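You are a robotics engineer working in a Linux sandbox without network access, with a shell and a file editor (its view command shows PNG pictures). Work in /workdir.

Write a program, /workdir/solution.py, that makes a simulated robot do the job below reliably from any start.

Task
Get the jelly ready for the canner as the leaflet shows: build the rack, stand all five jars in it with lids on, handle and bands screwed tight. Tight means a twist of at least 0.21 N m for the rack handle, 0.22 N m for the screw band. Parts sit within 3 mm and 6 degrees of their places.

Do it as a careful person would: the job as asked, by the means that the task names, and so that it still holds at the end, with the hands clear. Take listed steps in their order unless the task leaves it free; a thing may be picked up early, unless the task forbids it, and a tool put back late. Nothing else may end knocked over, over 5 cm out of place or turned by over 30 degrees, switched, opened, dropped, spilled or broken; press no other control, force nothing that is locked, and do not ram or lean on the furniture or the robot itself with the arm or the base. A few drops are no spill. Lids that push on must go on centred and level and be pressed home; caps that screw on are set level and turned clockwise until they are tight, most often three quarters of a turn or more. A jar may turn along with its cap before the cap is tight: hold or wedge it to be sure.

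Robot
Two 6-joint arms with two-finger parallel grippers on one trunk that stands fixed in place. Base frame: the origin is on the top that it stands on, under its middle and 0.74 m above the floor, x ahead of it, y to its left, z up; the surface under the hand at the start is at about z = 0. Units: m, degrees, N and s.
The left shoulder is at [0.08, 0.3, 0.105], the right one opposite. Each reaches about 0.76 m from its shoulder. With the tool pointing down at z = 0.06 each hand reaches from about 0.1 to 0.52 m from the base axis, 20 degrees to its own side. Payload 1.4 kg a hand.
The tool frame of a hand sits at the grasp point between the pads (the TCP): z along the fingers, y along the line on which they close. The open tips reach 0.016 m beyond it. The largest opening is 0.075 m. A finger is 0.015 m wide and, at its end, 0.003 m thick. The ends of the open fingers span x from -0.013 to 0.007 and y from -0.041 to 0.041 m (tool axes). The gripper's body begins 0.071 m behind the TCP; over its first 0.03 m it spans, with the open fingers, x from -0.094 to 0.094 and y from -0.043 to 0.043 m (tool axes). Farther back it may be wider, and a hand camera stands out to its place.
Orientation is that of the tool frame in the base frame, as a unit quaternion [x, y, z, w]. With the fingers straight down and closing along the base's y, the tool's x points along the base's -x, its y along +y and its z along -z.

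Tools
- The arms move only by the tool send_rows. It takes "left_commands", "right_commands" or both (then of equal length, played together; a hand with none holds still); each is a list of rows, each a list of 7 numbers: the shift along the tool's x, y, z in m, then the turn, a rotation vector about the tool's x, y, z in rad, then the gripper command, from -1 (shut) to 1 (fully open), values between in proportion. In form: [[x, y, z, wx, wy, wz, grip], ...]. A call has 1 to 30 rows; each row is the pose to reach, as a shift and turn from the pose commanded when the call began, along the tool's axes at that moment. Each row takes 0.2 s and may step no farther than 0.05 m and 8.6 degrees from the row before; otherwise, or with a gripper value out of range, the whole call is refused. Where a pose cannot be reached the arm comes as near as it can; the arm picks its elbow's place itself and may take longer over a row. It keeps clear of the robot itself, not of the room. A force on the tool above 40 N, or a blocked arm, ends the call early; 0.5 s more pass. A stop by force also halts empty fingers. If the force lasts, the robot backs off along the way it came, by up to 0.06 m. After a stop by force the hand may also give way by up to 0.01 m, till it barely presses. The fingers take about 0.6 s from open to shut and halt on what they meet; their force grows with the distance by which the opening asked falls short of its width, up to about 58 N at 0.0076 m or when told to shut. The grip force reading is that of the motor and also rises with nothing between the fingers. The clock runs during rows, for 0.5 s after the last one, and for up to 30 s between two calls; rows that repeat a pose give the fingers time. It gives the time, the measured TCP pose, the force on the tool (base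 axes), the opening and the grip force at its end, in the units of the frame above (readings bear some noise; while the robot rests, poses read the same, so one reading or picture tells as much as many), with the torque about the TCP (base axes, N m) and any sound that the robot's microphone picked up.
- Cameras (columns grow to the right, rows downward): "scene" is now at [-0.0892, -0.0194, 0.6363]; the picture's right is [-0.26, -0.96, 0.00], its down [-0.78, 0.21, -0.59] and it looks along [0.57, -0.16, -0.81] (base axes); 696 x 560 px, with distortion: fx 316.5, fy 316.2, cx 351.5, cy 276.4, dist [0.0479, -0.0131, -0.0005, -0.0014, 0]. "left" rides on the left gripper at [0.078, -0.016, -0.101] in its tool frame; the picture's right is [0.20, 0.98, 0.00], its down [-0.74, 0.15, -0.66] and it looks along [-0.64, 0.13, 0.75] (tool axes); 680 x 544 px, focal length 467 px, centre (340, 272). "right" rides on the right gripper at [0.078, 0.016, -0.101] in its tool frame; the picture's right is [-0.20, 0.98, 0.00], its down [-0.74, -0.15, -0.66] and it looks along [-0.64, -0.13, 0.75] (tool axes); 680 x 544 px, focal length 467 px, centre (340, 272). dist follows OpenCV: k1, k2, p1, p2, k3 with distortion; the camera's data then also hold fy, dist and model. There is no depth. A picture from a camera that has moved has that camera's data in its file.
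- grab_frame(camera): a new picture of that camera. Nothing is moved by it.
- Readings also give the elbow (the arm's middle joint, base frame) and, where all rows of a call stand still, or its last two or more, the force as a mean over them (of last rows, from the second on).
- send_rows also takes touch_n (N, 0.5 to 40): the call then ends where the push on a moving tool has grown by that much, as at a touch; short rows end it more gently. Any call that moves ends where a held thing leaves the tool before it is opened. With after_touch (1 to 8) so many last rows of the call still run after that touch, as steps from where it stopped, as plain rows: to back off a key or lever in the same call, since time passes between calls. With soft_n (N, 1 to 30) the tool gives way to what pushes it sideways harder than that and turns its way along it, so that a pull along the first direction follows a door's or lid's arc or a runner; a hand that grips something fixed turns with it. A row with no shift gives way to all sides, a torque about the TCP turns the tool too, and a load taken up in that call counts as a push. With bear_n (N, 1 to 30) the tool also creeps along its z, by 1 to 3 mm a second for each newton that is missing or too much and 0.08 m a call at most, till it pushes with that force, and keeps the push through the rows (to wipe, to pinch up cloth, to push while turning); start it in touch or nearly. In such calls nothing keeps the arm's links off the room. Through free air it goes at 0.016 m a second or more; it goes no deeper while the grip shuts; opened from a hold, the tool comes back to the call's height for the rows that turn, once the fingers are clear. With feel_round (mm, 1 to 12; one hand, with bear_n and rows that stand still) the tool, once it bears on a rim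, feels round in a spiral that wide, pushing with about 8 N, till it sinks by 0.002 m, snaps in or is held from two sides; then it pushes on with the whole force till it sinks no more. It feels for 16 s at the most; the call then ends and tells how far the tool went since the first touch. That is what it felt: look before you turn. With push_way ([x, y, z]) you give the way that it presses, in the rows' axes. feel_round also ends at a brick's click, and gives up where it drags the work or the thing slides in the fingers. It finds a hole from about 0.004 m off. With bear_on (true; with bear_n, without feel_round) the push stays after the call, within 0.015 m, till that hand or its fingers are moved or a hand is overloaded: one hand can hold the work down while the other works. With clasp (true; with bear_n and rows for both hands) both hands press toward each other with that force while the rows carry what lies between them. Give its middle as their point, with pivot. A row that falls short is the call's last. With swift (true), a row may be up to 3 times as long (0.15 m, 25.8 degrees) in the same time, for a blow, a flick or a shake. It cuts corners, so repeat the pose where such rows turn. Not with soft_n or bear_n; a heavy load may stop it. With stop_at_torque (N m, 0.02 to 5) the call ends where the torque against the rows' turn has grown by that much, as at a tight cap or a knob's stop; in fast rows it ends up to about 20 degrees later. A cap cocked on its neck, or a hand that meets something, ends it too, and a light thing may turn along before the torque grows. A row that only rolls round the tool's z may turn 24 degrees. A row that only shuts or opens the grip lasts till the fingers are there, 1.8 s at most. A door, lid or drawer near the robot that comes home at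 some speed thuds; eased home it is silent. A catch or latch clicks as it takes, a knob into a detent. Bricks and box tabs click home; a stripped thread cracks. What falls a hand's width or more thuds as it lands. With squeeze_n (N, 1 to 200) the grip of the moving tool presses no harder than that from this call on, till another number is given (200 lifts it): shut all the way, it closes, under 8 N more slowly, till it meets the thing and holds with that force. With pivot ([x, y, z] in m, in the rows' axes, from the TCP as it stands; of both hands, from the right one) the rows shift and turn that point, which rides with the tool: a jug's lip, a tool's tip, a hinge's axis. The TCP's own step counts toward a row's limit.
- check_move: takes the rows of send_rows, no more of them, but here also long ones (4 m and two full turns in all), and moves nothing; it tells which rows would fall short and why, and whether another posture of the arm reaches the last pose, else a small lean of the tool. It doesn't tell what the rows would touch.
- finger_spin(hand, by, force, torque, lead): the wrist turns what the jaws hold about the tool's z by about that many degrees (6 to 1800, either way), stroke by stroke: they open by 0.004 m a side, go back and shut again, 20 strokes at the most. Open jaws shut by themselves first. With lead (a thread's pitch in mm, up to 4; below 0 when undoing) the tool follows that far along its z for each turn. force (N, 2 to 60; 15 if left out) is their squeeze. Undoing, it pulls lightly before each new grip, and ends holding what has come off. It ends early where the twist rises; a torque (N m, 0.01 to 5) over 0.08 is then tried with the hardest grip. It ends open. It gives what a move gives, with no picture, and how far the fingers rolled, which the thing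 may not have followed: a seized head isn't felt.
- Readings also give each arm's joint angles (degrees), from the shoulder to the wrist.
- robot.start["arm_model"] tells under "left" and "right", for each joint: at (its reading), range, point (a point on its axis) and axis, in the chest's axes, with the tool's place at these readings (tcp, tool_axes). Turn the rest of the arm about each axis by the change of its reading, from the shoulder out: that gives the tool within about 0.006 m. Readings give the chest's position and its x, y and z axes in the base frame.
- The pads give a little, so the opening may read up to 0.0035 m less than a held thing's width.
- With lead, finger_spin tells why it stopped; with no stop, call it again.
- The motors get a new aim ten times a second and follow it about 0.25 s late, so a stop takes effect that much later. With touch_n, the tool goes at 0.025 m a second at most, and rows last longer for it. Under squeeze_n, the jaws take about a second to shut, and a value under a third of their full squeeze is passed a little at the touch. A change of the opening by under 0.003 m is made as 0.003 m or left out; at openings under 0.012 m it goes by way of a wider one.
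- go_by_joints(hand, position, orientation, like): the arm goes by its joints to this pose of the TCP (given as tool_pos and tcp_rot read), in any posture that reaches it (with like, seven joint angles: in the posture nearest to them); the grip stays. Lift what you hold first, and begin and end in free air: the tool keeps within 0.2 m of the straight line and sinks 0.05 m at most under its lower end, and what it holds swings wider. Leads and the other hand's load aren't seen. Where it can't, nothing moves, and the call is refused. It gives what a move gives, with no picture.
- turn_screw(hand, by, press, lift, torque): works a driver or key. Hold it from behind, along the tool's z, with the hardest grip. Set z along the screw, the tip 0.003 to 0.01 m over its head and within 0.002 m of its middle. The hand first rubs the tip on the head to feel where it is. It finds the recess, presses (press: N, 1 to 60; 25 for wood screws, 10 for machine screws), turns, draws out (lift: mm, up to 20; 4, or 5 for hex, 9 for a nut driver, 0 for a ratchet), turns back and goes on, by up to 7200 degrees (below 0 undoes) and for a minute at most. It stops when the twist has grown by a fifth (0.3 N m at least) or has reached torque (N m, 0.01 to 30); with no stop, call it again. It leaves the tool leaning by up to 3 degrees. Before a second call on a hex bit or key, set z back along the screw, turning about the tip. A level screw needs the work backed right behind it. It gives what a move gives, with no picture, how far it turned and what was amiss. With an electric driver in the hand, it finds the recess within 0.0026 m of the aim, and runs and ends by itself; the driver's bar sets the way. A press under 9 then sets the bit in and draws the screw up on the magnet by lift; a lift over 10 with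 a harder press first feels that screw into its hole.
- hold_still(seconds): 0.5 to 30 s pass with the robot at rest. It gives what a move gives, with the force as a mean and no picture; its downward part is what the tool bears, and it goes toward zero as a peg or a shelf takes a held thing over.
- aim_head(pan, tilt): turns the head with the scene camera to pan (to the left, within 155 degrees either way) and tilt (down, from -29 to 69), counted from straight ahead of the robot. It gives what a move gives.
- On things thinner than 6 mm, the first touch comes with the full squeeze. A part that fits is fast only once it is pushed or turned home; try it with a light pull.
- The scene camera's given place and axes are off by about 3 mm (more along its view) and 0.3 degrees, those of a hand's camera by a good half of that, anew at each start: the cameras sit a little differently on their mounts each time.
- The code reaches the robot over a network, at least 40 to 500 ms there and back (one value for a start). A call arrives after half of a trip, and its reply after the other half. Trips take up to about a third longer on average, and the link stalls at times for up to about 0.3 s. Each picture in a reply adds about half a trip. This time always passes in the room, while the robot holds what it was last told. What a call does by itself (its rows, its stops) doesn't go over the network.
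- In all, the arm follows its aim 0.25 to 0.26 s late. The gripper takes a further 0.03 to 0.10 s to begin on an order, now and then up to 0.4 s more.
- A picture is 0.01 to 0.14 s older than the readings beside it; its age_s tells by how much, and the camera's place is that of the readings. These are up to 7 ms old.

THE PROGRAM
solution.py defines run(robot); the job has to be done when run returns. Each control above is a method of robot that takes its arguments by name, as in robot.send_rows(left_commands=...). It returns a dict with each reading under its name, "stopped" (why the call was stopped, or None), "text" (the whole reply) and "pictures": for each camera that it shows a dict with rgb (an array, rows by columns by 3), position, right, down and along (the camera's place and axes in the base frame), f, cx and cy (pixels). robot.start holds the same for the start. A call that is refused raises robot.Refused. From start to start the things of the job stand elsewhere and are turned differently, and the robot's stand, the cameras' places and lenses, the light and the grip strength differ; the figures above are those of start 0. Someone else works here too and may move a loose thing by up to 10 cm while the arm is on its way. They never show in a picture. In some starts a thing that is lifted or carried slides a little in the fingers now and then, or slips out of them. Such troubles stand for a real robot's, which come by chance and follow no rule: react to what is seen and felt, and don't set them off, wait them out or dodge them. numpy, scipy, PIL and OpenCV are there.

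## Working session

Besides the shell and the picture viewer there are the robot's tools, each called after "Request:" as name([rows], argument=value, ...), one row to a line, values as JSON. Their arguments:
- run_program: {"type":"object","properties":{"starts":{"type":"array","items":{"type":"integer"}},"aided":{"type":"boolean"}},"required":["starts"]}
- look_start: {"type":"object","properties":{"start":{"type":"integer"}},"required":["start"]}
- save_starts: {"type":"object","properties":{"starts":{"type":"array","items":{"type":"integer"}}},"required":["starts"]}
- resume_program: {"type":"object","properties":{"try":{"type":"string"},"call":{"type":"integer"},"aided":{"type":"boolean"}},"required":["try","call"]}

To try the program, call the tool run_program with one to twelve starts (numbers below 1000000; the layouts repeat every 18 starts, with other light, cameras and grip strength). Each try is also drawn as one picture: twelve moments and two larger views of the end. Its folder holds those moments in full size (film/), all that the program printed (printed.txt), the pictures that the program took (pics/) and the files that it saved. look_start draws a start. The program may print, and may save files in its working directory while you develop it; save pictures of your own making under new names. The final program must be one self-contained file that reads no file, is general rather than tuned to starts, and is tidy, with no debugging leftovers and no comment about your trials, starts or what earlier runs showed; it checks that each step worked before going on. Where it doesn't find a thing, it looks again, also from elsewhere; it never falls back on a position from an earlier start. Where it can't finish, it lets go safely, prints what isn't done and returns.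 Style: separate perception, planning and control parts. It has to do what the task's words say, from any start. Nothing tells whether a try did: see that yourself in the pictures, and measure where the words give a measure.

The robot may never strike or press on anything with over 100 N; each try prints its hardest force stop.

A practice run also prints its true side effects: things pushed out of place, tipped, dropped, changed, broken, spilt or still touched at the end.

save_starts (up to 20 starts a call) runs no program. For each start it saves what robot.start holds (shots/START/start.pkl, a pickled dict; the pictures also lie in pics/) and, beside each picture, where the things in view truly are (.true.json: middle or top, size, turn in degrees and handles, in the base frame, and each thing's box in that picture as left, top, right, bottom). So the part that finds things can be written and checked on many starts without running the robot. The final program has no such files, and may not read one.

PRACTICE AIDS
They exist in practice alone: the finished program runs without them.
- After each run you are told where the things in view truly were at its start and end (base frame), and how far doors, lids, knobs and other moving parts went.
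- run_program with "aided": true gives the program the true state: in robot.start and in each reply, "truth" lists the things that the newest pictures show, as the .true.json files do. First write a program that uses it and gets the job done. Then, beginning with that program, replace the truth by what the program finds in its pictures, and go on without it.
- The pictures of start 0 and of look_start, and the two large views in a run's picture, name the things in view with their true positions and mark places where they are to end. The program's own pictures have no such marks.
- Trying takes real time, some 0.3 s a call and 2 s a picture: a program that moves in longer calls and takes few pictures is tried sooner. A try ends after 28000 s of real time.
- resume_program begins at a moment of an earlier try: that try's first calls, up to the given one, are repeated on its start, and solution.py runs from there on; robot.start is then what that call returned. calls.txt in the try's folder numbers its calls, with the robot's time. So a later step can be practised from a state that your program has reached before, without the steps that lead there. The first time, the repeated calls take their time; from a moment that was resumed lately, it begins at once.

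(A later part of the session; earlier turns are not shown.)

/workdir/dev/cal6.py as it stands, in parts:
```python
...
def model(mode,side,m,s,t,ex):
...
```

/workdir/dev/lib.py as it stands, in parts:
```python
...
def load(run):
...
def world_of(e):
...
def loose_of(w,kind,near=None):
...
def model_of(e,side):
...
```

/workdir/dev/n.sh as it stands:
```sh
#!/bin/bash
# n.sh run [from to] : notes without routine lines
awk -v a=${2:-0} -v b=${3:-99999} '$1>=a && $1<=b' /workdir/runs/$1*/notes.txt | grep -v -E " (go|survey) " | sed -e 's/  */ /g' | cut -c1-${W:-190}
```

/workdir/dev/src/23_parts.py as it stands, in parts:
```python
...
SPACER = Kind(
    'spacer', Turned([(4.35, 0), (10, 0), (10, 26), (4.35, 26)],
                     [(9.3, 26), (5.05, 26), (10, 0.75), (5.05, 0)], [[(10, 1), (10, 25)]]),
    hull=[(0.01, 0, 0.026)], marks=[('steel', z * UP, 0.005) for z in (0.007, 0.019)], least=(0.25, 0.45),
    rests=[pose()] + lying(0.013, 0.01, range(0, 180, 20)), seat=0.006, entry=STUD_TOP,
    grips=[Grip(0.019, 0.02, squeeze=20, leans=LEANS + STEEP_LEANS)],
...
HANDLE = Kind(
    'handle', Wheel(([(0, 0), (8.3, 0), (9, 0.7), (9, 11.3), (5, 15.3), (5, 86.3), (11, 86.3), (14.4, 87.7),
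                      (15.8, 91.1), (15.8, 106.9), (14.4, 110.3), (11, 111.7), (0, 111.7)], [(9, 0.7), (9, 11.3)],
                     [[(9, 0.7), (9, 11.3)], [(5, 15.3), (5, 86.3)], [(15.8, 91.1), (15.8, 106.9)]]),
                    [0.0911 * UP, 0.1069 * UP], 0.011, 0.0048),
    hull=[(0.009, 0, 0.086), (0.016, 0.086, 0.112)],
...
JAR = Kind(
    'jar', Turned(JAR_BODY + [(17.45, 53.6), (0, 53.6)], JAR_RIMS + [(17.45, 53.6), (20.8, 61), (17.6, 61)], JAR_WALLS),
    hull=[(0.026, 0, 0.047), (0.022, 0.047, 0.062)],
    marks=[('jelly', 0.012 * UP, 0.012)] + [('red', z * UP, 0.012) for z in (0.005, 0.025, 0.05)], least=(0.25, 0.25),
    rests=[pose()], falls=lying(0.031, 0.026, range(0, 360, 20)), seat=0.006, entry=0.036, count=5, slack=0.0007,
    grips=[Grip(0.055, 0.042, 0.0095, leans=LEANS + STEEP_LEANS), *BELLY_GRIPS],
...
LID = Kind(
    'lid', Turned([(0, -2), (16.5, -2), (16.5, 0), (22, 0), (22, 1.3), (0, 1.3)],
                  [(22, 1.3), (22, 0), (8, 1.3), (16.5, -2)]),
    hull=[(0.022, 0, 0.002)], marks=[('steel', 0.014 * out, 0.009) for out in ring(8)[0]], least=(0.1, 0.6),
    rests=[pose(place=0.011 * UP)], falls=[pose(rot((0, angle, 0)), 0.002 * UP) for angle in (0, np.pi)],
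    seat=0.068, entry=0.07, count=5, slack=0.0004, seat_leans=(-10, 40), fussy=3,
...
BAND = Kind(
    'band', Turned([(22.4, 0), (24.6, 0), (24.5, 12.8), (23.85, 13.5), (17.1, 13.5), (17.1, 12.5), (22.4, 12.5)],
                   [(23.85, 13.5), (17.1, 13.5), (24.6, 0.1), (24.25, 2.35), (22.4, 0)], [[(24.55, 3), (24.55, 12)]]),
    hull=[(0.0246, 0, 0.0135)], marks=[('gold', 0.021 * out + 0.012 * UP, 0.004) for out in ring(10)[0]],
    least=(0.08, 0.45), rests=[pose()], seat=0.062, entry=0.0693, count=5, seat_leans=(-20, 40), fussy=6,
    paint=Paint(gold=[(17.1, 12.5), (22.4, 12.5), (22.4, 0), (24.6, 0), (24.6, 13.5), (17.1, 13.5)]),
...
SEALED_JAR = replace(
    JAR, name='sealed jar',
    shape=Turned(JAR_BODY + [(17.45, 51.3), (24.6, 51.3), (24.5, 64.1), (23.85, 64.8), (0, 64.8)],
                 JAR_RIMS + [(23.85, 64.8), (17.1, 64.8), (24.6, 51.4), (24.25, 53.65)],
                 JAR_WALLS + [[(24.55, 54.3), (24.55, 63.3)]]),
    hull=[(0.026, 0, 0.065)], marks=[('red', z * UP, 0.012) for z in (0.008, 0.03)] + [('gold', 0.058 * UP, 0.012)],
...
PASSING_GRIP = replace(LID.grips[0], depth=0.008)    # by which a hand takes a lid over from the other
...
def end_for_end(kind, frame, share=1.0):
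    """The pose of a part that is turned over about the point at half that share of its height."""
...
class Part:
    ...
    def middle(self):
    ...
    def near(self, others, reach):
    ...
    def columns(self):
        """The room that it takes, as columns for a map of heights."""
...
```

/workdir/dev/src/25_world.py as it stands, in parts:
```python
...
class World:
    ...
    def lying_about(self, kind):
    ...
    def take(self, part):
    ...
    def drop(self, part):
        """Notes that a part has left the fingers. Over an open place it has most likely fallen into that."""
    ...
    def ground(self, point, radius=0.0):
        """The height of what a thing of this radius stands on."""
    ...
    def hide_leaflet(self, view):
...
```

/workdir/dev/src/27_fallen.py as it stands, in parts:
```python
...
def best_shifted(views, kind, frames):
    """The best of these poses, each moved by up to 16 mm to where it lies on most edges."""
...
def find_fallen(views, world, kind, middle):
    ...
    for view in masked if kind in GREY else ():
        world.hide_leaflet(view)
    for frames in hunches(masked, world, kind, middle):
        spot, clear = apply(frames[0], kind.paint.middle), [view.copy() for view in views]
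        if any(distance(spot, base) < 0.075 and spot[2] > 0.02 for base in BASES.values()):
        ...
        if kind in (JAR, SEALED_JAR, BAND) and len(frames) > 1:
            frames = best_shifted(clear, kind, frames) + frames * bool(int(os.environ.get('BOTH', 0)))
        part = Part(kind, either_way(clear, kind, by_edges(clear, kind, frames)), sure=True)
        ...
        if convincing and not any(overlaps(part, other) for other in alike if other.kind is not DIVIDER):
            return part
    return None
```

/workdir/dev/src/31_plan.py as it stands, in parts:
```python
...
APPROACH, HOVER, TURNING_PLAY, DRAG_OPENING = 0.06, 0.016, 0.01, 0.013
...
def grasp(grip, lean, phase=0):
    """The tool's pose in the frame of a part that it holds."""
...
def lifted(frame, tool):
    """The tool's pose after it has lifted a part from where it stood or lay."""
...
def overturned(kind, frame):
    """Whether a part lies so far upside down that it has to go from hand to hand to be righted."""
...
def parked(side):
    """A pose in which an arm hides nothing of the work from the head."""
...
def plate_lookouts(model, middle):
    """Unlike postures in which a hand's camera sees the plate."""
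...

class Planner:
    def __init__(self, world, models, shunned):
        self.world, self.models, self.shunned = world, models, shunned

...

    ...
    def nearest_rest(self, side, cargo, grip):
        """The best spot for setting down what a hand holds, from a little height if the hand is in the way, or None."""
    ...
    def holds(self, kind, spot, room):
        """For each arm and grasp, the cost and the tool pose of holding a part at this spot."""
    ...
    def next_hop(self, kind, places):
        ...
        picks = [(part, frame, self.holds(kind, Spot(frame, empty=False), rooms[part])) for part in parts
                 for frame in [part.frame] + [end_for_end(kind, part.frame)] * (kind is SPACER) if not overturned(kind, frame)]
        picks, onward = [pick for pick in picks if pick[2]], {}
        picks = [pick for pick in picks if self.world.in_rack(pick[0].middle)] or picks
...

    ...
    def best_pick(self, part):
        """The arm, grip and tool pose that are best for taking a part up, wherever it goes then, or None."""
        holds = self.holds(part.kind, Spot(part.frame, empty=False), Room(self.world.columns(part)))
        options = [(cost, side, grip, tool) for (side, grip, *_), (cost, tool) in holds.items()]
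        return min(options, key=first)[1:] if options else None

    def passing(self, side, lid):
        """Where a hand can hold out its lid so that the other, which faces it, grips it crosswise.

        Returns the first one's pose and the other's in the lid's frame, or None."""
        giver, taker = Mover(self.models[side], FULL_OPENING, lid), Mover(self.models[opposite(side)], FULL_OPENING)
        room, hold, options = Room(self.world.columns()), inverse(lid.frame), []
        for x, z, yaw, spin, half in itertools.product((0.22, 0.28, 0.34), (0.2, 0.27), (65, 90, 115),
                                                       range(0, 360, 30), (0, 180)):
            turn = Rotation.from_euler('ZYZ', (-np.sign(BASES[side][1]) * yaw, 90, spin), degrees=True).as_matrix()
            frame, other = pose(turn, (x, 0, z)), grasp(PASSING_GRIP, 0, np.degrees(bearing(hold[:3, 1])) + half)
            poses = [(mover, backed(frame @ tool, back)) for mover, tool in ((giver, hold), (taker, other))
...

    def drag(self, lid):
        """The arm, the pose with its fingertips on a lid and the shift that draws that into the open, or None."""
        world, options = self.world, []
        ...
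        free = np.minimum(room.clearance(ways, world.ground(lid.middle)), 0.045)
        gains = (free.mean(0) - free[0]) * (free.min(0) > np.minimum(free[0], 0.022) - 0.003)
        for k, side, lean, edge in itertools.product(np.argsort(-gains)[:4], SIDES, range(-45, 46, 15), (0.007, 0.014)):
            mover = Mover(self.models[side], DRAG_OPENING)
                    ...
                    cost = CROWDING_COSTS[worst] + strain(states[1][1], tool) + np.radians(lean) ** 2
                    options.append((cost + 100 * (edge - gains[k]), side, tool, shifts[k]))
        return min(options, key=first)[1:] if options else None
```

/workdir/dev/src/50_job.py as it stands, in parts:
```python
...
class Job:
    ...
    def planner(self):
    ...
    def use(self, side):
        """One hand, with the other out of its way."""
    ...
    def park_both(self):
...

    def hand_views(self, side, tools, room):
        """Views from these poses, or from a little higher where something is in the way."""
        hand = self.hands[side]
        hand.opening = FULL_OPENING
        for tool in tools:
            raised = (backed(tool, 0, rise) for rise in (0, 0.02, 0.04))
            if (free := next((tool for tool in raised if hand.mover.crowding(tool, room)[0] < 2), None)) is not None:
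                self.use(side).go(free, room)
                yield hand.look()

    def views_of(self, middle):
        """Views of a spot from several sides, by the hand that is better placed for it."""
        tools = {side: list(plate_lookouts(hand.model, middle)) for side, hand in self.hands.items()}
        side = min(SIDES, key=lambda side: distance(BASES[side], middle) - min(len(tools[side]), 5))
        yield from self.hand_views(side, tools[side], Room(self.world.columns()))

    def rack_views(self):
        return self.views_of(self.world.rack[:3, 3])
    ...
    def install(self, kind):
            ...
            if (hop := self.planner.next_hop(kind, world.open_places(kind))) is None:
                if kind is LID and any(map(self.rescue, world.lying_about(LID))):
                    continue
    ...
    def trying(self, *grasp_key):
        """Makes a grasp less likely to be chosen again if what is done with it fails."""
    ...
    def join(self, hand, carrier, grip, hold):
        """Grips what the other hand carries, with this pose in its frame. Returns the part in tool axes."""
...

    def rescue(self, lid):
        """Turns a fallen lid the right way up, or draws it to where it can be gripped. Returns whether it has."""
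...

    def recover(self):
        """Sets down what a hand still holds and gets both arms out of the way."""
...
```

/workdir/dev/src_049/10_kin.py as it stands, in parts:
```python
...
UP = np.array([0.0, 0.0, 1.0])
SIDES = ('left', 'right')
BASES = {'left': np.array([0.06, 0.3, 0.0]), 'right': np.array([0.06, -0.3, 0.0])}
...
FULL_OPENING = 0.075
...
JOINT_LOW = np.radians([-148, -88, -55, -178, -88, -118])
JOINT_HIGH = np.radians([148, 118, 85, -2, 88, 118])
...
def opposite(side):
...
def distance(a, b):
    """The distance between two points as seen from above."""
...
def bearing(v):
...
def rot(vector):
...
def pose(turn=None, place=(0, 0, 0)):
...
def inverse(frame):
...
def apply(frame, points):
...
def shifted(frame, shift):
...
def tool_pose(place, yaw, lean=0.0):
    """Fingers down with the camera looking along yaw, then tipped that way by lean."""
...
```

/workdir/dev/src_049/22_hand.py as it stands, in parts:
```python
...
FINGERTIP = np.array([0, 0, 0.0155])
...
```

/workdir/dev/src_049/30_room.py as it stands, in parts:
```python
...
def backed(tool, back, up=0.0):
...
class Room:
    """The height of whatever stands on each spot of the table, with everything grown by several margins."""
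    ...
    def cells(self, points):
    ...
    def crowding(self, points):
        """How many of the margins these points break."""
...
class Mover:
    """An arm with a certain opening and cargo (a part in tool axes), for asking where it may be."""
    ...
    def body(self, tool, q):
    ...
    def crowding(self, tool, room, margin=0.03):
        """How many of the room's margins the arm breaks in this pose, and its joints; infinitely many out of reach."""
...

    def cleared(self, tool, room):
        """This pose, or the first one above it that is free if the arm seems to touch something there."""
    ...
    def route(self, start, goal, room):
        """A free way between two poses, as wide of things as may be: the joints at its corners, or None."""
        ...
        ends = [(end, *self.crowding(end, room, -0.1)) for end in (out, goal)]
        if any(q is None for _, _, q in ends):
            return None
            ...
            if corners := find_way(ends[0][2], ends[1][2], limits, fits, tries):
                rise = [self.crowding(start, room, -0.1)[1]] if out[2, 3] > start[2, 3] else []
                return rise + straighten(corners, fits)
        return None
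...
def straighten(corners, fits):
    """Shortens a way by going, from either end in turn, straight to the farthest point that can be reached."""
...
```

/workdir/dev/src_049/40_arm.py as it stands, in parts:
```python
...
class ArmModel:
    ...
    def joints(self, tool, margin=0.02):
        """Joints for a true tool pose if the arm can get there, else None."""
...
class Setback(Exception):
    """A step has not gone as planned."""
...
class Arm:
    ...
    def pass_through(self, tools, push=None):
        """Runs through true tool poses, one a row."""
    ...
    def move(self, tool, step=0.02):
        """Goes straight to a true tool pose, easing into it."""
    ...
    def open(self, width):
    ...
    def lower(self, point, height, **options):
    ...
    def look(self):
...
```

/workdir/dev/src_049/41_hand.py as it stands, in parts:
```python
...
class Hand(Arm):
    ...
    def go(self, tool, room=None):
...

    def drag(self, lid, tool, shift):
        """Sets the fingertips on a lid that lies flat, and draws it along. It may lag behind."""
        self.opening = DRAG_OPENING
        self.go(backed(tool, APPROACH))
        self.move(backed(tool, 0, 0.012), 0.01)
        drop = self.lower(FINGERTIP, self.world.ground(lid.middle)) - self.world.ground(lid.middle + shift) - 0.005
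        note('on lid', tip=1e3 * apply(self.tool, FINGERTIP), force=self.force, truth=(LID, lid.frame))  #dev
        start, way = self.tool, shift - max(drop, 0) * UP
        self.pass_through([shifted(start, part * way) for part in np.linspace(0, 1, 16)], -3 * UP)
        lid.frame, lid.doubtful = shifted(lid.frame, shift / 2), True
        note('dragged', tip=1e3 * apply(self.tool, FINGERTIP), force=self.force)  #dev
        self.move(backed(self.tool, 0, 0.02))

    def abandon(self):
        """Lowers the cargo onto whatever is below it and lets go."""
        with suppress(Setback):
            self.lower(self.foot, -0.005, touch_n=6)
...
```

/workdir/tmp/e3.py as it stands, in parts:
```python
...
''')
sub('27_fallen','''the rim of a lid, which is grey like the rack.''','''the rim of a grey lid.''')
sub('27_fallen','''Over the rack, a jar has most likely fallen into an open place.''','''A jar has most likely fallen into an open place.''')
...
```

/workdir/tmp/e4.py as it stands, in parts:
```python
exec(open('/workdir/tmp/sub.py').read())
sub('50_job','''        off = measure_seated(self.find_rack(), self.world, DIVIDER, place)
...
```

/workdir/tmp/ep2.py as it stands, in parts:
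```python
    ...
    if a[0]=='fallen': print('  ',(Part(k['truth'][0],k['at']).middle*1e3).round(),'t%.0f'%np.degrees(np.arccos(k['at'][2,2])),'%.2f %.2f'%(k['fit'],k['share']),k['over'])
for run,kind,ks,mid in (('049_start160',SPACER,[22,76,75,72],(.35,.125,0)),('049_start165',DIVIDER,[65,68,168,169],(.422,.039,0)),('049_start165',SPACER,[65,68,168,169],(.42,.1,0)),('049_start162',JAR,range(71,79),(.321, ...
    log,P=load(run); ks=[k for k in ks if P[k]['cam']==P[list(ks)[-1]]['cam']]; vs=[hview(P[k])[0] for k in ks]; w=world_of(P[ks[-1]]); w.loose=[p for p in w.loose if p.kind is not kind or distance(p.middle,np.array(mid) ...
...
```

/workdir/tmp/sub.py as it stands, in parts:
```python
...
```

```bash
cd /workdir; cat > tmp/e1.py <<'EOF'
exec(open('/workdir/tmp/sub.py').read())
sub('27_fallen', "best_shifted(clear, kind, frames) + frames * bool(int(os.environ.get('BOTH', 0)))", "best_shifted(clear, kind, frames)")
sub('27_fallen', """        world.hide_leaflet(view)
    for frames in hunches""", """        world.hide_leaflet(view)
    found = []
    for frames in hunches""")
sub('27_fallen', """            return part
    return None
""", """            found.append((fit, part))
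            if fit > 0.62:
                break
    return max(found, key=first, default=(0, None))[1]
""")
EOF
python3 tmp/e1.py; (python3 tmp/ff.py 049:166:528:sea 049:166:538:sea 049:168:337:sea 048:146:184:sea 048:146:220:sea 047:129:248:sea &  python3 tmp/ff.py 047:130:274:sea 047:130:287:sea 047:134:405:sea 046:130:337:sea 046:135:76:jar > tmp/ff2.txt; wait; cat tmp/ff2.txt); W=170 dev/n.sh 049_start163 | grep -n -E "SETBACK|INJECT" | head -30
```

```text
049:166:528:sea 7
   spot [ 298. -147.   39.] mid [ 297. -146.   40.] t164 fit 0.45 share 0.48  [[6.0, -6.0, 13.0, 37]]
   spot [ 305. -151.   56.] mid [ 306. -153.   55.] t38 fit 0.70 share 0.74  [[-3.0, 1.0, -2.0, 37]]
   -> True 33s
049:166:538:sea 7
   spot [ 298. -147.   39.] mid [ 309. -149.   49.] t167 fit 0.51 share 0.25  [[-8.0, -1.0, 4.0, 23]]
   spot [ 304. -150.   54.] mid [ 304. -150.   55.] t22 fit 0.71 share 0.69  [[-3.0, 0.0, -2.0, 23]]
   -> True 34s
049:168:337:sea 7
   spot [ 330. -191.   39.] mid [ 327. -188.   50.] t25 fit 0.58 share 0.49  [[-7.0, -5.0, 3.0, 23]]
   spot [ 336. -190.   64.] mid [ 325. -193.   55.] t27 fit 0.74 share 0.58  [[-5.0, 0.0, -2.0, 23]]
   -> True 28s
048:146:184:sea 7
   spot [351. -63.  39.] mid [351. -60.  39.] t1 fit 0.77 share 0.50  [[2.0, -0.0, -2.0, 0]]
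   -> True 8s
048:146:220:sea 7
   spot [351. -63.  39.] mid [352. -60.  39.] t1 fit 0.74 share 0.40  [[1.0, -0.0, -2.0, 0]]
   -> True 8s
047:129:248:sea 7
   spot [439. 182.  39.] mid [438. 181.  40.] t0 fit 0.79 share 0.45  [[-2.0, 3.0, -3.0, 0]]
   -> True 8s
047:130:274:sea 7
   spot [ 370. -183.   39.] mid [ 370. -183.   40.] t1 fit 0.78 share 0.49  [[-2.0, -3.0, -3.0, 0]]
   -> True 11s
047:130:287:sea 6
   spot [ 205. -157.   25.] mid [ 204. -157.   24.] t91 fit 0.65 share 0.79  [[-1.0, -2.0, 2.0, 90]]
   -> True 19s
047:134:405:sea 7
   spot [361. 193.  39.] mid [365. 193.  40.] t1 fit 0.72 share 0.55  [[-3.0, 3.0, -3.0, 0]]
   -> True 10s
046:130:337:sea 7
   spot [241. -97.  30.] mid [ 241. -101.   36.] t11 fit 0.77 share 0.61  [[-2.0, -1.0, -1.0, 11]]
   -> True 21s
046:135:76:jar 6
   spot [ 462. -118.   33.] mid [ 462. -118.   33.] t1 fit 0.70 share 0.92  [[-2.0, -1.0, -2.0, 0]]
   -> True 18s
58: 350 #155 p40 INJECT handle (379,-248,46.5 t92)
59: 353 #157 p40 SETBACK injected drop follow:3295 < pass_through:2311 < move:2318 < lift:2534 < install:2967 < attempt:3164
60: 355 #158 p40 SETBACK the right arm finds no free way go:2450 < withdraw:3106 < recover:3150 < attempt:3164
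61: 355 #158 p40 SETBACK the right arm finds no free way go:2450 < withdraw:3106 < recover:3150 < attempt:3164
62: 355 #158 p40 SETBACK the right arm finds no free way go:2450 < withdraw:3106 < recover:3150 < attempt:3164
63: 355 #158 p40 SETBACK the right arm finds no free way go:2450 < withdraw:3106 < recover:3150 < attempt:3164
64: 355 #158 p40 SETBACK the right arm finds no free way go:2450 < withdraw:3106 < recover:3150 < attempt:3164
65: 355 #158 p40 SETBACK the right arm finds no free way go:2450 < withdraw:3106 < recover:3150 < attempt:3164
66: 355 #158 p40 SETBACK the right arm finds no free way go:2450 < withdraw:3106 < recover:3150 < attempt:3164
67: 355 #158 p40 SETBACK the right arm finds no free way go:2450 < withdraw:3106 < recover:3150 < attempt:3164
68: 355 #158 p40 SETBACK the right arm finds no free way go:2450 < withdraw:3106 < recover:3150 < attempt:3164
69: 355 #158 p40 SETBACK the right arm finds no free way go:2450 < withdraw:3106 < recover:3150 < attempt:3164
70: 355 #158 p40 SETBACK the right arm finds no free way go:2450 < withdraw:3106 < recover:3150 < attempt:3164
71: 355 #158 p40 SETBACK the right arm finds no free way go:2450 < withdraw:3106 < recover:3150 < attempt:3164
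72: 355 #158 p40 SETBACK the right arm finds no free way go:2450 < withdraw:3106 < recover:3150 < attempt:3164
73: 355 #158 p40 SETBACK the right arm finds no free way go:2450 < withdraw:3106 < recover:3150 < attempt:3164
74: 355 #158 p40 SETBACK the right arm finds no free way go:2450 < withdraw:3106 < recover:3150 < attempt:3164
75: 355 #158 p40 SETBACK the right arm finds no free way go:2450 < withdraw:3106 < recover:3150 < attempt:3164
76: 355 #158 p40 SETBACK the right arm finds no free way go:2450 < withdraw:3106 < recover:3150 < attempt:3164
77: 355 #158 p40 SETBACK the right arm finds no free way go:2450 < withdraw:3106 < recover:3150 < attempt:3164
```

```bash
cd /workdir; cat dev/watch.py | head -90; W=230 dev/n.sh 049_start163 335 355 | head -20
```

```text
# ---- development only ----
import pickle, time, traceback
np.set_printoptions(precision=2, suppress=True, linewidth=220)
TRUE_NAMES = {'jar': 'jelly', 'sealed jar': 'jelly'}
class Watch:
    log = []; truth = []; t = 0; ncall = 0; npic = 0; job = None; lines = []; t0 = time.time(); marks = []; t0sim = 0; span = 4200; most = 14
def _fmt(k, v):
    if k in ('truth', 'truth2'):
        kind, F = v; name = kind if isinstance(kind, str) else TRUE_NAMES.get(kind.name, kind.name)
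        c = F[:3, 3] if isinstance(kind, str) else Part(kind, F).middle
        ts = sorted([t for t in Watch.truth if name in t['name']], key=lambda t: distance(t['centre'], c))[:1]
        return ''.join('T[%s %+.0f,%+.0f z%.0f y%d t%d]' % (name[:3], *((np.array(t['centre']) - c)[:2] * 1e3), 1e3 * t['foot_top_z'][0], t['yaw'], t['tilt']) for t in ts)
    if k == 'hop':
        held = inverse(v.tool) @ v.frame
        return '%s grip%d lean%.0f from %s to %s %s cost %.1f q%s' % (v.side, v.part.kind.grips.index(v.grip), np.degrees(np.arctan2(-held[0, 2], -held[2, 2])), _fmt('', v.frame), v.spot.place, _fmt('', v.spot.frame), v.cost, np.degrees(solve_joints(v.side, v.tool)).round().astype(int))
    if k == 'world':
        return ' '.join('%s%s(%.0f,%.0f)' % (p.kind.name[0], ('' if p.upright else '_') + '?' * p.doubtful, *p.middle[:2] * 1e3) for p in v.loose)
    if k == 'trace': return ' < '.join('%s:%d' % (f.name, f.lineno) for f in traceback.extract_tb(__import__('sys').exc_info()[2])[::-1])
    if isinstance(v, np.ndarray) and v.shape == (4, 4): return '(%.0f,%.0f,%.1f t%.0f)' % (*v[:3, 3] * 1e3, np.degrees(np.arccos(np.clip(v[2, 2], -1, 1))))
    if isinstance(v, np.ndarray) and v.shape == (6,) and k in ('moved', 'miss', 'off'): return '%s=(%.1f %.1f %.1f|%.1f %.1f %.1f)' % (k, *v[:3] * 1e3, *np.degrees(v[3:]))
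    if isinstance(v, np.ndarray): return '%s=[%s]' % (k, ' '.join(('%.1f' if np.abs(v).max() > 2 else '%.2f') % x for x in v.ravel()))
    return '%s=%.2f' % (k, v) if isinstance(v, float) else '%s=%s' % (k, v)
def note(*words, **kw):
    line = '%5.0f #%d p%d ' % (Watch.t, Watch.ncall, Watch.npic) + ' '.join(words) + ' ' + ' '.join(_fmt(k, v) for k, v in kw.items())
    Watch.lines.append(line)
    if Watch.job:
        with open('notes.txt', 'a') as f: f.write(line + '\n')
def dump_world(w):
    P = lambda p: (p.kind.name, p.frame.copy(), p.sure)
    return dict(mats=w.mats, leaflet=w.leaflet, rack=w.rack, cloth=w.cloth, pucks=list(w.pucks), loose=[P(p) for p in w.loose], ghosts=[P(p) for p in w.ghosts],
                placed={(k.name, p): f for (k, p), f in w.placed.items()}, tight={(k.name, p) for k, p in w.tight}, sealed=set(w.sealed), upset={k.name for k in w.upset})
class Cap(Exception): pass
class Spy:
    def __init__(s, robot): s._r = robot; s.start = robot.start; s.Refused = robot.Refused
    def __getattr__(s, name):
        f = getattr(s._r, name)
        def g(**kw):
            if Watch.t - Watch.t0sim > Watch.span or Watch.job.setbacks > Watch.most: raise Cap()
            r = f(**kw); Watch.ncall += 1; Watch.t = r.get('t', Watch.t)
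            if r.get('truth') is not None: Watch.truth = r['truth']
            if r.get('sound'): note('SOUND', str(r['sound']))
            for l in r.get('text', '').split('\n'):
                if 'short by' in l or 'out of reach' in l or 'itself' in l: note('SHORT', l[:260])
            if r.get('pictures'):
                Watch.npic += 1; job = Watch.job
                Watch.log.append(dict(npic=Watch.npic, ncall=Watch.ncall, t=Watch.t, truth=r.get('truth'), pic={c: {k: v for k, v in p.items() if k != 'rgb'} for c, p in r['pictures'].items()}, world=dump_world(job.world),
                    state={side: dict(tool=h.tool, q=h.q, cam=h.tool @ h.model.mount, width=h.width, values=h.model.values, cargo=h.cargo and (h.cargo.kind.name, h.cargo.frame.copy(), h.cargo.kind is SEALED_JAR)) for side, h in job.hands.items()}))
                if Watch.npic % 20 == 0: pickle.dump(Watch.log, open('log.pkl', 'wb'))
            return r
        return g
def watch(job):
    Watch.job = job; job.link.robot = Spy(job.link.robot)
_run = run
def run(robot):
    try: _run(robot)
    except Cap: print('CAP', Watch.job.world.undone())
    finally:
        pickle.dump(Watch.log, open('log.pkl', 'wb')); print('t=%.0f calls=%d pics=%d real=%.0f cpu=%.0f' % (Watch.t, Watch.ncall, Watch.npic, time.time() - Watch.t0, time.process_time()))
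 338 #149 p39 locate handle fit=0.76 (377,-252,16.9 t91) moved=(-0.7 -8.1 1.5|0.2 0.6 1.5) T[han +3,+2 z-7 y-108 t91]
 341 #151 p40 locate handle fit=0.80 (377,-250,18.7 t92) moved=(-0.2 1.7 1.8|0.6 1.6 -0.6) T[han +3,+1 z-7 y-108 t91]
 347 #154 p40 shut width=8.80 miss=(-0.5 1.0 -0.1|0.1 0.1 0.0) moved=(0.1 -0.2 0.1|-0.0 -0.0 -0.0)
 350 #155 p40 INJECT handle (379,-248,46.5 t92)
 353 #157 p40 SETBACK injected drop follow:3295 < pass_through:2311 < move:2318 < lift:2534 < install:2967 < attempt:3164
 355 #158 p40 SETBACK the right arm finds no free way go:2450 < withdraw:3106 < recover:3150 < attempt:3164
 355 #158 p40 SETBACK the right arm finds no free way go:2450 < withdraw:3106 < recover:3150 < attempt:3164
 355 #158 p40 SETBACK the right arm finds no free way go:2450 < withdraw:3106 < recover:3150 < attempt:3164
 355 #158 p40 SETBACK the right arm finds no free way go:2450 < withdraw:3106 < recover:3150 < attempt:3164
 355 #158 p40 SETBACK the right arm finds no free way go:2450 < withdraw:3106 < recover:3150 < attempt:3164
 355 #158 p40 SETBACK the right arm finds no free way go:2450 < withdraw:3106 < recover:3150 < attempt:3164
 355 #158 p40 SETBACK the right arm finds no free way go:2450 < withdraw:3106 < recover:3150 < attempt:3164
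 355 #158 p40 SETBACK the right arm finds no free way go:2450 < withdraw:3106 < recover:3150 < attempt:3164
 355 #158 p40 SETBACK the right arm finds no free way go:2450 < withdraw:3106 < recover:3150 < attempt:3164
 355 #158 p40 SETBACK the right arm finds no free way go:2450 < withdraw:3106 < recover:3150 < attempt:3164
 355 #158 p40 SETBACK the right arm finds no free way go:2450 < withdraw:3106 < recover:3150 < attempt:3164
 355 #158 p40 SETBACK the right arm finds no free way go:2450 < withdraw:3106 < recover:3150 < attempt:3164
 355 #158 p40 SETBACK the right arm finds no free way go:2450 < withdraw:3106 < recover:3150 < attempt:3164
 355 #158 p40 SETBACK the right arm finds no free way go:2450 < withdraw:3106 < recover:3150 < attempt:3164
 355 #158 p40 SETBACK the right arm finds no free way go:2450 < withdraw:3106 < recover:3150 < attempt:3164
```

```bash
cd /workdir; cat > tmp/r163.py <<'EOF'
exec(open('/workdir/dev/lib.py').read())
import time
log,P=load('049_start163'); e=P[40]; w=world_of(e); m=model_of(e,'right'); tool0=e['state']['right']['tool']
print('tool',tool0, 'q',np.degrees(e['state']['right']['q']))
h=loose_of(w,HANDLE); print(h.frame)
tool=backed(tool0,-0.03); tool=lifted(h.frame,tool)
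print('q lifted',np.degrees(m.joints(tool,-.1)), 'limits',np.degrees(JOINT_LOW),np.degrees(JOINT_HIGH))
w.loose.remove(h); w.drop(Part(HANDLE,shifted(h.frame,0.028*UP)))
for back in (0,0.024,0.042,0.06):
    t=backed(tool,back); mv=Mover(m,0.03); room=Room(w.columns())
    print(back, mv.crowding(t,room,-.1)[0], m.joints(t,0) is not None, [mv.crowding(backed(t,0,r),room,-.1)[0] for r in np.arange(0,.2,.02)])
    t1=time.time(); r=mv.route(t,parked('right'),room); print('  route',r is not None,time.time()-t1)
EOF
python3 tmp/r163.py; sed -n 150,162p runs/049_start163*/calls.txt | cut -c1-300
```

```text
tool [[-0.947  0.315 -0.07   0.408]
 [ 0.322  0.933 -0.161 -0.256]
 [ 0.014 -0.175 -0.984  0.057]
 [ 0.     0.     0.     1.   ]] q [  7.527  35.746 -14.525 -14.996   8.441  26.618]
[[-0.012  0.32   0.947  0.377]
 [ 0.004  0.947 -0.32  -0.252]
 [-1.    -0.    -0.012  0.017]
 [ 0.     0.     0.     1.   ]]
q lifted [  7.318  35.457 -14.555 -14.708   8.463  26.409] limits [-148.  -88.  -55. -178.  -88. -118.] [148. 118.  85.  -2.  88. 118.]
0 4 True [4, 4, 4, 4, inf, inf, inf, inf, inf, inf]
  route False 4.914826154708862
0.024 4 True [4, 4, 4, inf, inf, inf, inf, inf, inf, inf]
  route False 4.8448591232299805
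0.042 4 True [4, 4, inf, inf, inf, inf, inf, inf, inf, inf]
  route False 4.871022462844849
0.06 4 False [4, inf, inf, inf, inf, inf, inf, inf, inf, inf]
  route False 5.102921009063721
150 340.7 s send_rows
151 341.1 s grab_frame
152 344.4 s send_rows
153 345.6 s send_rows
154 347.3 s send_rows
155 349.5 s send_rows
156 350.8 s send_rows
157 353.4 s send_rows
158 354.9 s send_rows
```

```bash
cd /workdir; cat > tmp/e2.py <<'EOF'
exec(open('/workdir/tmp/sub.py').read())
# way out of a phantom
between('30_room', "    def cleared(self, tool, room):", "        if any(q is None for _, _, q in ends):", '''    def way_out(self, tool, room):
        """The joints in a pose and, if the arm seems to touch something there, on its way up till it is free."""
        rising = (self.model.joints(backed(tool, 0, rise), -0.1) for rise in np.arange(0, 0.06, 0.01))
        way = list(itertools.takewhile(lambda q: q is not None, rising))
        way += [q - (0, lift, 0, 0, 0, 0) for q in way[-1:] for lift in np.arange(0.04, 0.6, 0.04)]
        free = (k for k, q in enumerate(way) if self.crowding(self.model.tool(q), room, -0.1)[0] < len(room.MARGINS))
        return way[:next(free, 0) + 1]

    def route(self, start, goal, room):
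        """A free way between two poses, as wide of things as may be: the joints at its corners, or None."""
        rise = self.way_out(start, room)
        ends = [(end, *self.crowding(end, room, -0.1)) for end in (self.model.tool(rise[-1]) if rise else start, goal)]
''')
sub('30_room', """                rise = [self.crowding(start, room, -0.1)[1]] if out[2, 3] > start[2, 3] else []
                return rise + straighten(corners, fits)""", """                return rise[:-1:5] + straighten(corners, fits)""")
# viewpoints
sub('31_plan', '''class Planner:
''', '''def freed(model, tools, room):
    """Those of these poses that are free, raised a little where something is in the way."""
    mover = Mover(model, FULL_OPENING)
    for tool in tools:
        raised = (backed(tool, 0, rise) for rise in (0, 0.02, 0.04))
        yield from itertools.islice((tool for tool in raised if mover.crowding(tool, room)[0] < 2), 1)


def viewpoints(model, middle, room):
    """Free poses from which a hand's camera sees a spot: at least five that lie far apart, if there are so many."""
    chosen, mover = list(freed(model, plate_lookouts(model, middle), room)), Mover(model, FULL_OPENING)
    ways = itertools.product(np.radians(range(0, 360, 20)), np.radians(range(-25, 46, 14)), (0.15, 0.2))
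    others = (tool_pose(middle + 0.02 * UP, yaw, lean) @ pose(place=(0.27 * far, 0, -far)) for yaw, lean, far in ways)
    others = [tool for tool in others if len(chosen) < 5 and not mover.crowding(tool, room, 0.07)[0]]
    for _ in range(min(5 - len(chosen), len(others))):
        eyes = np.array([tool @ model.mount for tool in chosen + others])[:, :3, 3]
        apart = np.linalg.norm(eyes[:len(chosen), None] - eyes[len(chosen):], axis=2).min(0, initial=1)
        chosen.append(others.pop(apart.argmax()))
    return chosen


class Planner:
''')
between('50_job', "    def hand_views(self, side, tools, room):", "    def rack_views(self):", '''    def hand_views(self, side, tools, room):
        hand = self.hands[side]
        hand.opening = FULL_OPENING
        for tool in freed(hand.model, tools, room):
            self.use(side).go(tool, room)
            yield hand.look()

    def views_of(self, middle):
        """Views of a spot from several sides, by the hand that is better placed for it."""
        room = Room(self.world.columns())
        tools = {side: viewpoints(hand.model, middle, room) for side, hand in self.hands.items()}
        side = min(SIDES, key=lambda side: distance(BASES[side], middle) - min(len(tools[side]), 5))
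        yield from self.hand_views(side, tools[side], room)

''')
# rescue
sub('50_job', """                if kind is LID and any(map(self.rescue, world.lying_about(LID))):""", """                if any(map(self.rescue, world.lying_about(kind))):""")
between('50_job', "    def rescue(self, lid):", "    def recover(self):", '''    def rescue(self, part):
        """Does something about a part that no hand can bring to its place. Returns whether there is something to do."""
        if not part.sure:
            part.sure = part.doubtful = True
        elif overturned(part.kind, part.frame) and (pick := self.planner.best_pick(part)):
            self.turn_over(part, *pick)
        elif part.kind is LID and part.middle[2] < 0.03 and (drag := self.planner.drag(part)):
            side, lean, tool, shift = drag
            note('DRAG', side, lean=lean, tool=tool, shift=1e3 * shift, truth=(LID, part.frame))  #dev
            self.shunned['drag', side, lean] += 1
            self.use(side).drag(part, tool, shift)
            self.park_both()
        else:
            return False
        return True

    def turn_over(self, part, side, grip, lean, tool):
        """Takes a part up by its underside and passes it to the other hand, which sets it down."""
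        giver, taker, kind = self.use(side), self.hands[opposite(side)], part.kind
        note('TURN OVER', kind.name, side, lean=lean, at=part.frame, truth=(kind, part.frame))  #dev
        with self.trying(kind, side, lean):
            giver.take(part, grip, tool)
            giver.lift()
            grip = PASSING_GRIP if kind is LID else kind.grips[0]
            if (passing := self.planner.passing(side, giver.cargo, grip)) is None:
                raise Setback('the hands find no place to meet')
            giver.go(passing[0])
            taker.cargo, taker.grip, taker.load = self.join(taker, giver, grip, passing[1]), grip, kind.weight
        giver.let_go()
        self.recover()

''')
sub('31_plan', '''        """The arm, grip and tool pose that are best for taking a part up, wherever it goes then, or None."""''', '''        """The arm, grip, lean and tool pose that are best for taking a part up, wherever it goes then, or None."""''')
sub('31_plan', "options = [(cost, side, grip, tool) for (side, grip, *_), (cost, tool) in holds.items()]", "options = [(cost, *key[:3], tool) for key, (cost, tool) in holds.items()]")
sub('31_plan', '''    def passing(self, side, lid):
        """Where a hand can hold out its lid so that the other, which faces it, grips it crosswise.

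        Returns the first one's pose and the other's in the lid's frame, or None."""
        giver, taker = Mover(self.models[side], FULL_OPENING, lid), Mover(self.models[opposite(side)], FULL_OPENING)
        room, hold, options = Room(self.world.columns()), inverse(lid.frame), []''', '''    def passing(self, side, cargo, grip):
        """Where a hand can hold out its cargo so that the other, which faces it, takes this grip crosswise.

        Returns the first one's pose and the other's in the cargo's frame, or None."""
        giver, taker = Mover(self.models[side], FULL_OPENING, cargo), Mover(self.models[opposite(side)], FULL_OPENING)
        room, hold, options = Room(self.world.columns()), inverse(cargo.frame), []''')
sub('31_plan', "grasp(PASSING_GRIP, 0, np.degrees(bearing(hold[:3, 1])) + half)", "grasp(grip, 0, np.degrees(bearing(hold[:3, 1])) + half)")
sub('31_plan', '''        """The arm, the pose with its fingertips on a lid and the shift that draws that into the open, or None."""''', '''        """The arm, lean, pose with the fingertips on a lid, and shift that draw it to a better spot, or None."""''')
sub('31_plan', """        gains = (free.mean(0) - free[0]) * (free.min(0) > np.minimum(free[0], 0.022) - 0.003)
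""", """        awkward = np.min([np.abs(np.linalg.norm(ways - base, axis=2) - 0.3).clip(0.1) for base in BASES.values()], 0)
        gains = free.mean(0) - free[0] + 0.4 * (awkward[0] - awkward[-1])
        gains *= free.min(0) > np.minimum(free[0], 0.022) - 0.003
""")
sub('31_plan', """                    options.append((cost + 100 * (edge - gains[k]), side, tool, shifts[k]))""", """                    cost += 100 * (edge - gains[k]) + self.shunned['drag', side, lean]
                    options.append((cost, side, lean, tool, shifts[k]))""")
sub('31_plan', """                 for frame in [part.frame] + [end_for_end(kind, part.frame)] * (kind is SPACER) if not overturned(kind, frame)]""", """                 for frame in [part.frame] + [end_for_end(kind, part.frame)] * (kind is SPACER)
                 if not overturned(kind, frame)]""")
between('41_hand', "    def drag(self, lid, tool, shift):", "    def abandon(self):", '''    def drag(self, lid, tool, shift):
        """Sets the fingertips on a lid that lies flat, and draws it along. It may lag behind."""
        self.opening, lid.doubtful = DRAG_OPENING, True
        self.go(backed(tool, APPROACH))
        self.move(backed(tool, 0, 0.012), 0.01)
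        touch = self.lower(FINGERTIP, self.world.ground(lid.middle))
        note('on lid', tip=1e3 * apply(self.tool, FINGERTIP), force=self.force, truth=(LID, lid.frame))  #dev
        if touch > lid.middle[2] + 0.01:
            raise Setback("the fingertips don't get down to the lid")
        start, way = self.tool, shift - max(touch - self.world.ground(lid.middle + shift) - 0.005, 0) * UP
        self.pass_through([shifted(start, part * way) for part in np.linspace(0, 1, 16)], -3 * UP)
        lid.frame = shifted(lid.frame, shift / 2)
        note('dragged', tip=1e3 * apply(self.tool, FINGERTIP), force=self.force)  #dev
        self.move(backed(self.tool, 0, 0.02))

''')
EOF
python3 tmp/e2.py && python3 tmp/r163.py; grep -n "cleared" dev/src/*.py dev/*.py
```

```text
tool [[-0.947  0.315 -0.07   0.408]
 [ 0.322  0.933 -0.161 -0.256]
 [ 0.014 -0.175 -0.984  0.057]
 [ 0.     0.     0.     1.   ]] q [  7.527  35.746 -14.525 -14.996   8.441  26.618]
[[-0.012  0.32   0.947  0.377]
 [ 0.004  0.947 -0.32  -0.252]
 [-1.    -0.    -0.012  0.017]
 [ 0.     0.     0.     1.   ]]
q lifted [  7.318  35.457 -14.555 -14.708   8.463  26.409] limits [-148.  -88.  -55. -178.  -88. -118.] [148. 118.  85.  -2.  88. 118.]
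0 4 True [4, 4, 4, 4, inf, inf, inf, inf, inf, inf]
  route True 0.3481104373931885
0.024 4 True [4, 4, 4, inf, inf, inf, inf, inf, inf, inf]
  route True 0.3972043991088867
0.042 4 True [4, 4, inf, inf, inf, inf, inf, inf, inf, inf]
  route True 0.2974259853363037
0.06 4 False [4, inf, inf, inf, inf, inf, inf, inf, inf, inf]
  route True 0.2904529571533203
```

```bash
cd /workdir; cat > tmp/t5.py <<'EOF'
exec(open('/workdir/dev/lib.py').read())
import time
def setup(run,n):
    log,P=load(run); e=P[min(n,len(P)-1)]; w=world_of(e); ms={s:model_of(e,s) for s in SIDES}
    return w,ms,Planner(w,ms,Counter()),P
w,ms,pl,P=setup('049_start166',66)
room=Room(w.columns())
for spot in ((85,-158),(120,-100),(100,150),(560,-408),(620,0),(200,-420),(150,-300),(50,-420),w.rack[:2,3]*1e3):
    m=np.array([*spot,0])/1e3; t=time.time()
    out=[]
    for s in SIDES:
        v=viewpoints(ms[s],m,room); n=len(list(freed(ms[s],plate_lookouts(ms[s],m),room)))
        eyes=np.array([x@ms[s].mount for x in v]).reshape(-1,4,4)[:,:3,3]-m
        out.append((s,n,len(v),np.degrees(np.arctan2(eyes[:,1],eyes[:,0])).round().astype(int).tolist()))
    print(np.round(spot),out,'%.1fs'%(time.time()-t))
def over(w,ms,pl,kind,spot):
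    w.upset.add(kind); F=end_for_end(kind,pose(place=np.array([*spot,0])/1e3)); F=shifted(F,w.ground(F[:3,3])*UP); p=Part(kind,F,True); w.loose.append(p)
    t=time.time(); pk=pl.best_pick(p); r=None
    if pk:
        side,grip,lean,tool=pk; cargo=Part(kind,inverse(tool)@F); g=PASSING_GRIP if kind is LID else kind.grips[0]
        w.loose.remove(p); ps=pl.passing(side,cargo,g); rest=None; route=None;r2=None
        if ps:
            route=Mover(ms[side],grip.width,cargo).route(lifted(F,tool),ps[0],Room(w.columns()))
            c2=Part(kind,inverse(ps[1])); rest=pl.nearest_rest(opposite(side),c2,g)
            mv=Mover(ms[side],grip.width,cargo); o=opposite(side); hold=ps[0]@cargo.frame@ps[1]
            r2=Mover(ms[o],g.opening).route(parked(o),backed(hold,APPROACH),Room(w.columns(),mv.body(ps[0],ms[side].joints(ps[0]))))
        r=(side,kind.grips.index(grip),lean,ps is not None,route is not None,r2 is not None,rest is not None and (rest.frame[:3,3]*1e3).round())
    else: w.loose.remove(p)
    print(kind.name,spot,r,'%.1fs'%(time.time()-t))
w,ms,pl,P=setup('049_start167',329)
w.loose=[p for p in w.loose if not p.near([Part(BAND,pose(place=(.5,.22,0)))],.05)]
for kind in (BAND,JAR,SEALED_JAR,LID):
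    for spot in ((500,220),(424,171),(200,-150),(220,200)): over(w,ms,pl,kind,spot)
w,ms,pl,P=setup('049_start168',9999)
w.loose=[p for p in w.loose if p.kind is not LID]
for spot in ((560,-408),(600,-300),(590,0),(160,-240),(130,-300)):
    p=Part(LID,pose(rot((0,np.pi,0)),np.array([*spot,2])/1e3),True); p.frame[2,3]+=w.ground(p.middle); w.loose.append(p); t=time.time()
    d=pl.drag(p); print('drag',spot,pl.best_pick(p) is not None,d and (d[0],d[1],(d[3]*1e3).round()),'%.1fs'%(time.time()-t)); w.loose.remove(p)
EOF
python3 tmp/t5.py
```

```text
[  85 -158] [('left', 1, 5, [72, 43, -49, 83, 64]), ('right', 2, 2, [-129, -82])] 0.1s
[ 120 -100] [('left', 3, 5, [72, 90, 104, 43, -49]), ('right', 4, 5, [-161, -135, -89, -62, -46])] 0.1s
[100 150] [('left', 4, 4, [61, 88, 134, 160]), ('right', 3, 5, [-88, -73, -100, -43, 54])] 0.1s
[ 560 -408] [('left', 2, 2, [127, 127]), ('right', 7, 7, [164, 141, 152, 165, 173, -174, 164])] 0.0s
[620   0] [('left', 7, 7, [155, 139, 148, 155, 164, 171, 155]), ('right', 7, 7, [-154, -171, -164, -155, -147, -138, -155])] 0.0s
[ 200 -420] [('left', 6, 6, [103, 90, 97, 103, 110, 103]), ('right', 4, 5, [85, 111, 157, -176, 115])] 0.1s
[ 150 -300] [('left', 6, 6, [102, 85, 94, 102, 111, 102]), ('right', 0, 0, [])] 0.1s
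[  50 -420] [('left', 1, 1, [78]), ('right', 1, 1, [57])] 0.1s
[ 356. -117.] [('left', 7, 7, [129, 108, 121, 129, 142, 152, 130]), ('right', 7, 7, [-152, 167, -172, -151, -135, -114, -153])] 0.0s
band (500, 220) ('left', 1, 205, True, True, True, array([280., -49.,   8.])) 0.9s
band (424, 171) None 0.1s
band (200, -150) ('right', 1, 170, True, True, True, array([265., 371.,   8.])) 0.9s
band (220, 200) ('left', 1, 190, True, True, True, array([280., -49.,   8.])) 1.0s
jar (500, 220) ('left', 2, 205, True, True, True, array([280., -49.,   8.])) 1.1s
jar (424, 171) ('left', 2, 180, False, False, False, False) 0.5s
jar (200, -150) ('right', 2, 180, False, False, False, False) 0.6s
jar (220, 200) ('left', 2, 180, False, False, False, False) 0.6s
sealed jar (500, 220) ('left', 2, 205, True, True, True, array([280., -49.,   8.])) 1.1s
sealed jar (424, 171) ('left', 2, 190, False, False, False, False) 0.5s
sealed jar (200, -150) ('right', 2, 180, False, False, False, False) 0.6s
sealed jar (220, 200) ('left', 2, 180, False, False, False, False) 0.6s
lid (500, 220) ('left', 1, 205, True, True, True, array([280., -49.,  18.])) 1.0s
lid (424, 171) None 0.1s
lid (200, -150) ('right', 1, 180, True, True, True, array([324., 465.,  19.])) 0.7s
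lid (220, 200) ('left', 1, 180, True, True, True, array([280., -49.,  18.])) 0.9s
drag (560, -408) True None 0.1s
drag (600, -300) False None 0.5s
drag (590, 0) False None 0.4s
drag (160, -240) True ('right', -15, array([69.,  9.,  0.])) 1.4s
drag (130, -300) False ('right', -30, array([56., 43.,  0.])) 1.0s
```

```bash
cd /workdir; cat > tmp/e3.py <<'EOF'
exec(open('/workdir/tmp/sub.py').read())
sub('31_plan', """            frame, other = pose(turn, (x, 0, z)), grasp(grip, 0, np.degrees(bearing(hold[:3, 1])) + half)
""", """            other = grasp(grip, 0, np.degrees(bearing(hold[:3, 1])) + half)
            frame = pose(turn, (x, 0, z)) @ pose(place=-(hold + other)[:3, 3] / 2)
""")
sub('31_plan', "itertools.product((0.22, 0.28, 0.34), (0.2, 0.27), (65, 90, 115),", "itertools.product((0.22, 0.28, 0.34), (0.2, 0.27), (65, 78, 90, 102, 115),")
EOF
python3 tmp/e3.py; cat > tmp/t6.py <<'EOF'
src=open('/workdir/tmp/t5.py').read()
exec(src[:src.index("w,ms,pl,P=setup('049_start166'")]); exec(src[src.index('def over'):src.index("w,ms,pl,P=setup('049_start167'")])
w,ms,pl,P=setup('049_start167',329)
w.loose=[p for p in w.loose if not p.near([Part(BAND,pose(place=(.5,.22,0)))],.05)]
for kind in (JAR,BAND,LID):
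    for spot in ((200,-150),(220,200)): over(w,ms,pl,kind,spot)
w,ms,pl,P=setup('049_start168',9999)
w.loose=[p for p in w.loose if p.kind is not LID]
print(w.leaflet[:3,3],[m[:3,3] for m in w.mats],w.rack[:3,3])
room=Room(w.columns()); im=np.clip(room.tops[-1]*2500,0,255).astype(np.uint8); im=cv2.cvtColor(im,cv2.COLOR_GRAY2BGR)
for spot in ((560,-408),(600,-300),(590,0)):
    r,c=room.cells(np.array([*spot,0])/1e3); cv2.circle(im,(int(c),int(r)),11,(0,0,255),1)
cv2.imwrite('tmp/o.png',im[100:800,200:650].transpose(1,0,2)[::-1,::-1])
for spot in ((560,-408),(600,-300),(590,0)):
  for side in SIDES:
    mv=Mover(ms[side],DRAG_OPENING); ok={}
    for lean in range(-45,46,15):
        best=min((max(mv.crowding(t,room,0.05)[0] for t in (backed(tool,APPROACH),backed(tool,0,.008))) for tool in (backed(tool_pose(np.array([*spot,3])/1e3+w.ground(np.array([*spot,3])/1e3)*UP,yaw,np.radians(lean)),FINGERTIP[2]) for yaw in np.radians(range(0,360,20)))))
        ok[lean]=best
    print(spot,side,ok)
EOF
python3 tmp/t6.py
```

```text
jar (200, -150) ('right', 2, 180, True, True, True, array([265., 371.,   8.])) 1.1s
jar (220, 200) ('left', 2, 180, True, True, True, array([280., -49.,   8.])) 1.3s
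band (200, -150) ('right', 1, 170, True, True, True, array([265., 371.,   8.])) 1.0s
band (220, 200) ('left', 1, 190, True, True, True, array([280., -49.,   8.])) 1.1s
lid (200, -150) ('right', 1, 180, True, True, True, array([324., 465.,  19.])) 0.9s
lid (220, 200) ('left', 1, 180, True, True, True, array([280., -49.,  18.])) 1.2s
[ 0.548 -0.127  0.   ] [array([ 0.364, -0.421,  0.008]), array([0.364, 0.167, 0.008])] [ 0.371 -0.14   0.   ]
(560, -408) left {-45: inf, -30: inf, -15: inf, 0: inf, 15: inf, 30: inf, 45: inf}
(560, -408) right {-45: 4, -30: 0, -15: 4, 0: inf, 15: inf, 30: 0, 45: 0}
(600, -300) left {-45: inf, -30: inf, -15: inf, 0: inf, 15: inf, 30: inf, 45: inf}
(600, -300) right {-45: 4, -30: 4, -15: inf, 0: inf, 15: inf, 30: 4, 45: 4}
(590, 0) left {-45: inf, -30: inf, -15: inf, 0: inf, 15: inf, 30: inf, 45: 4}
(590, 0) right {-45: inf, -30: inf, -15: inf, 0: inf, 15: inf, 30: inf, 45: 4}
```

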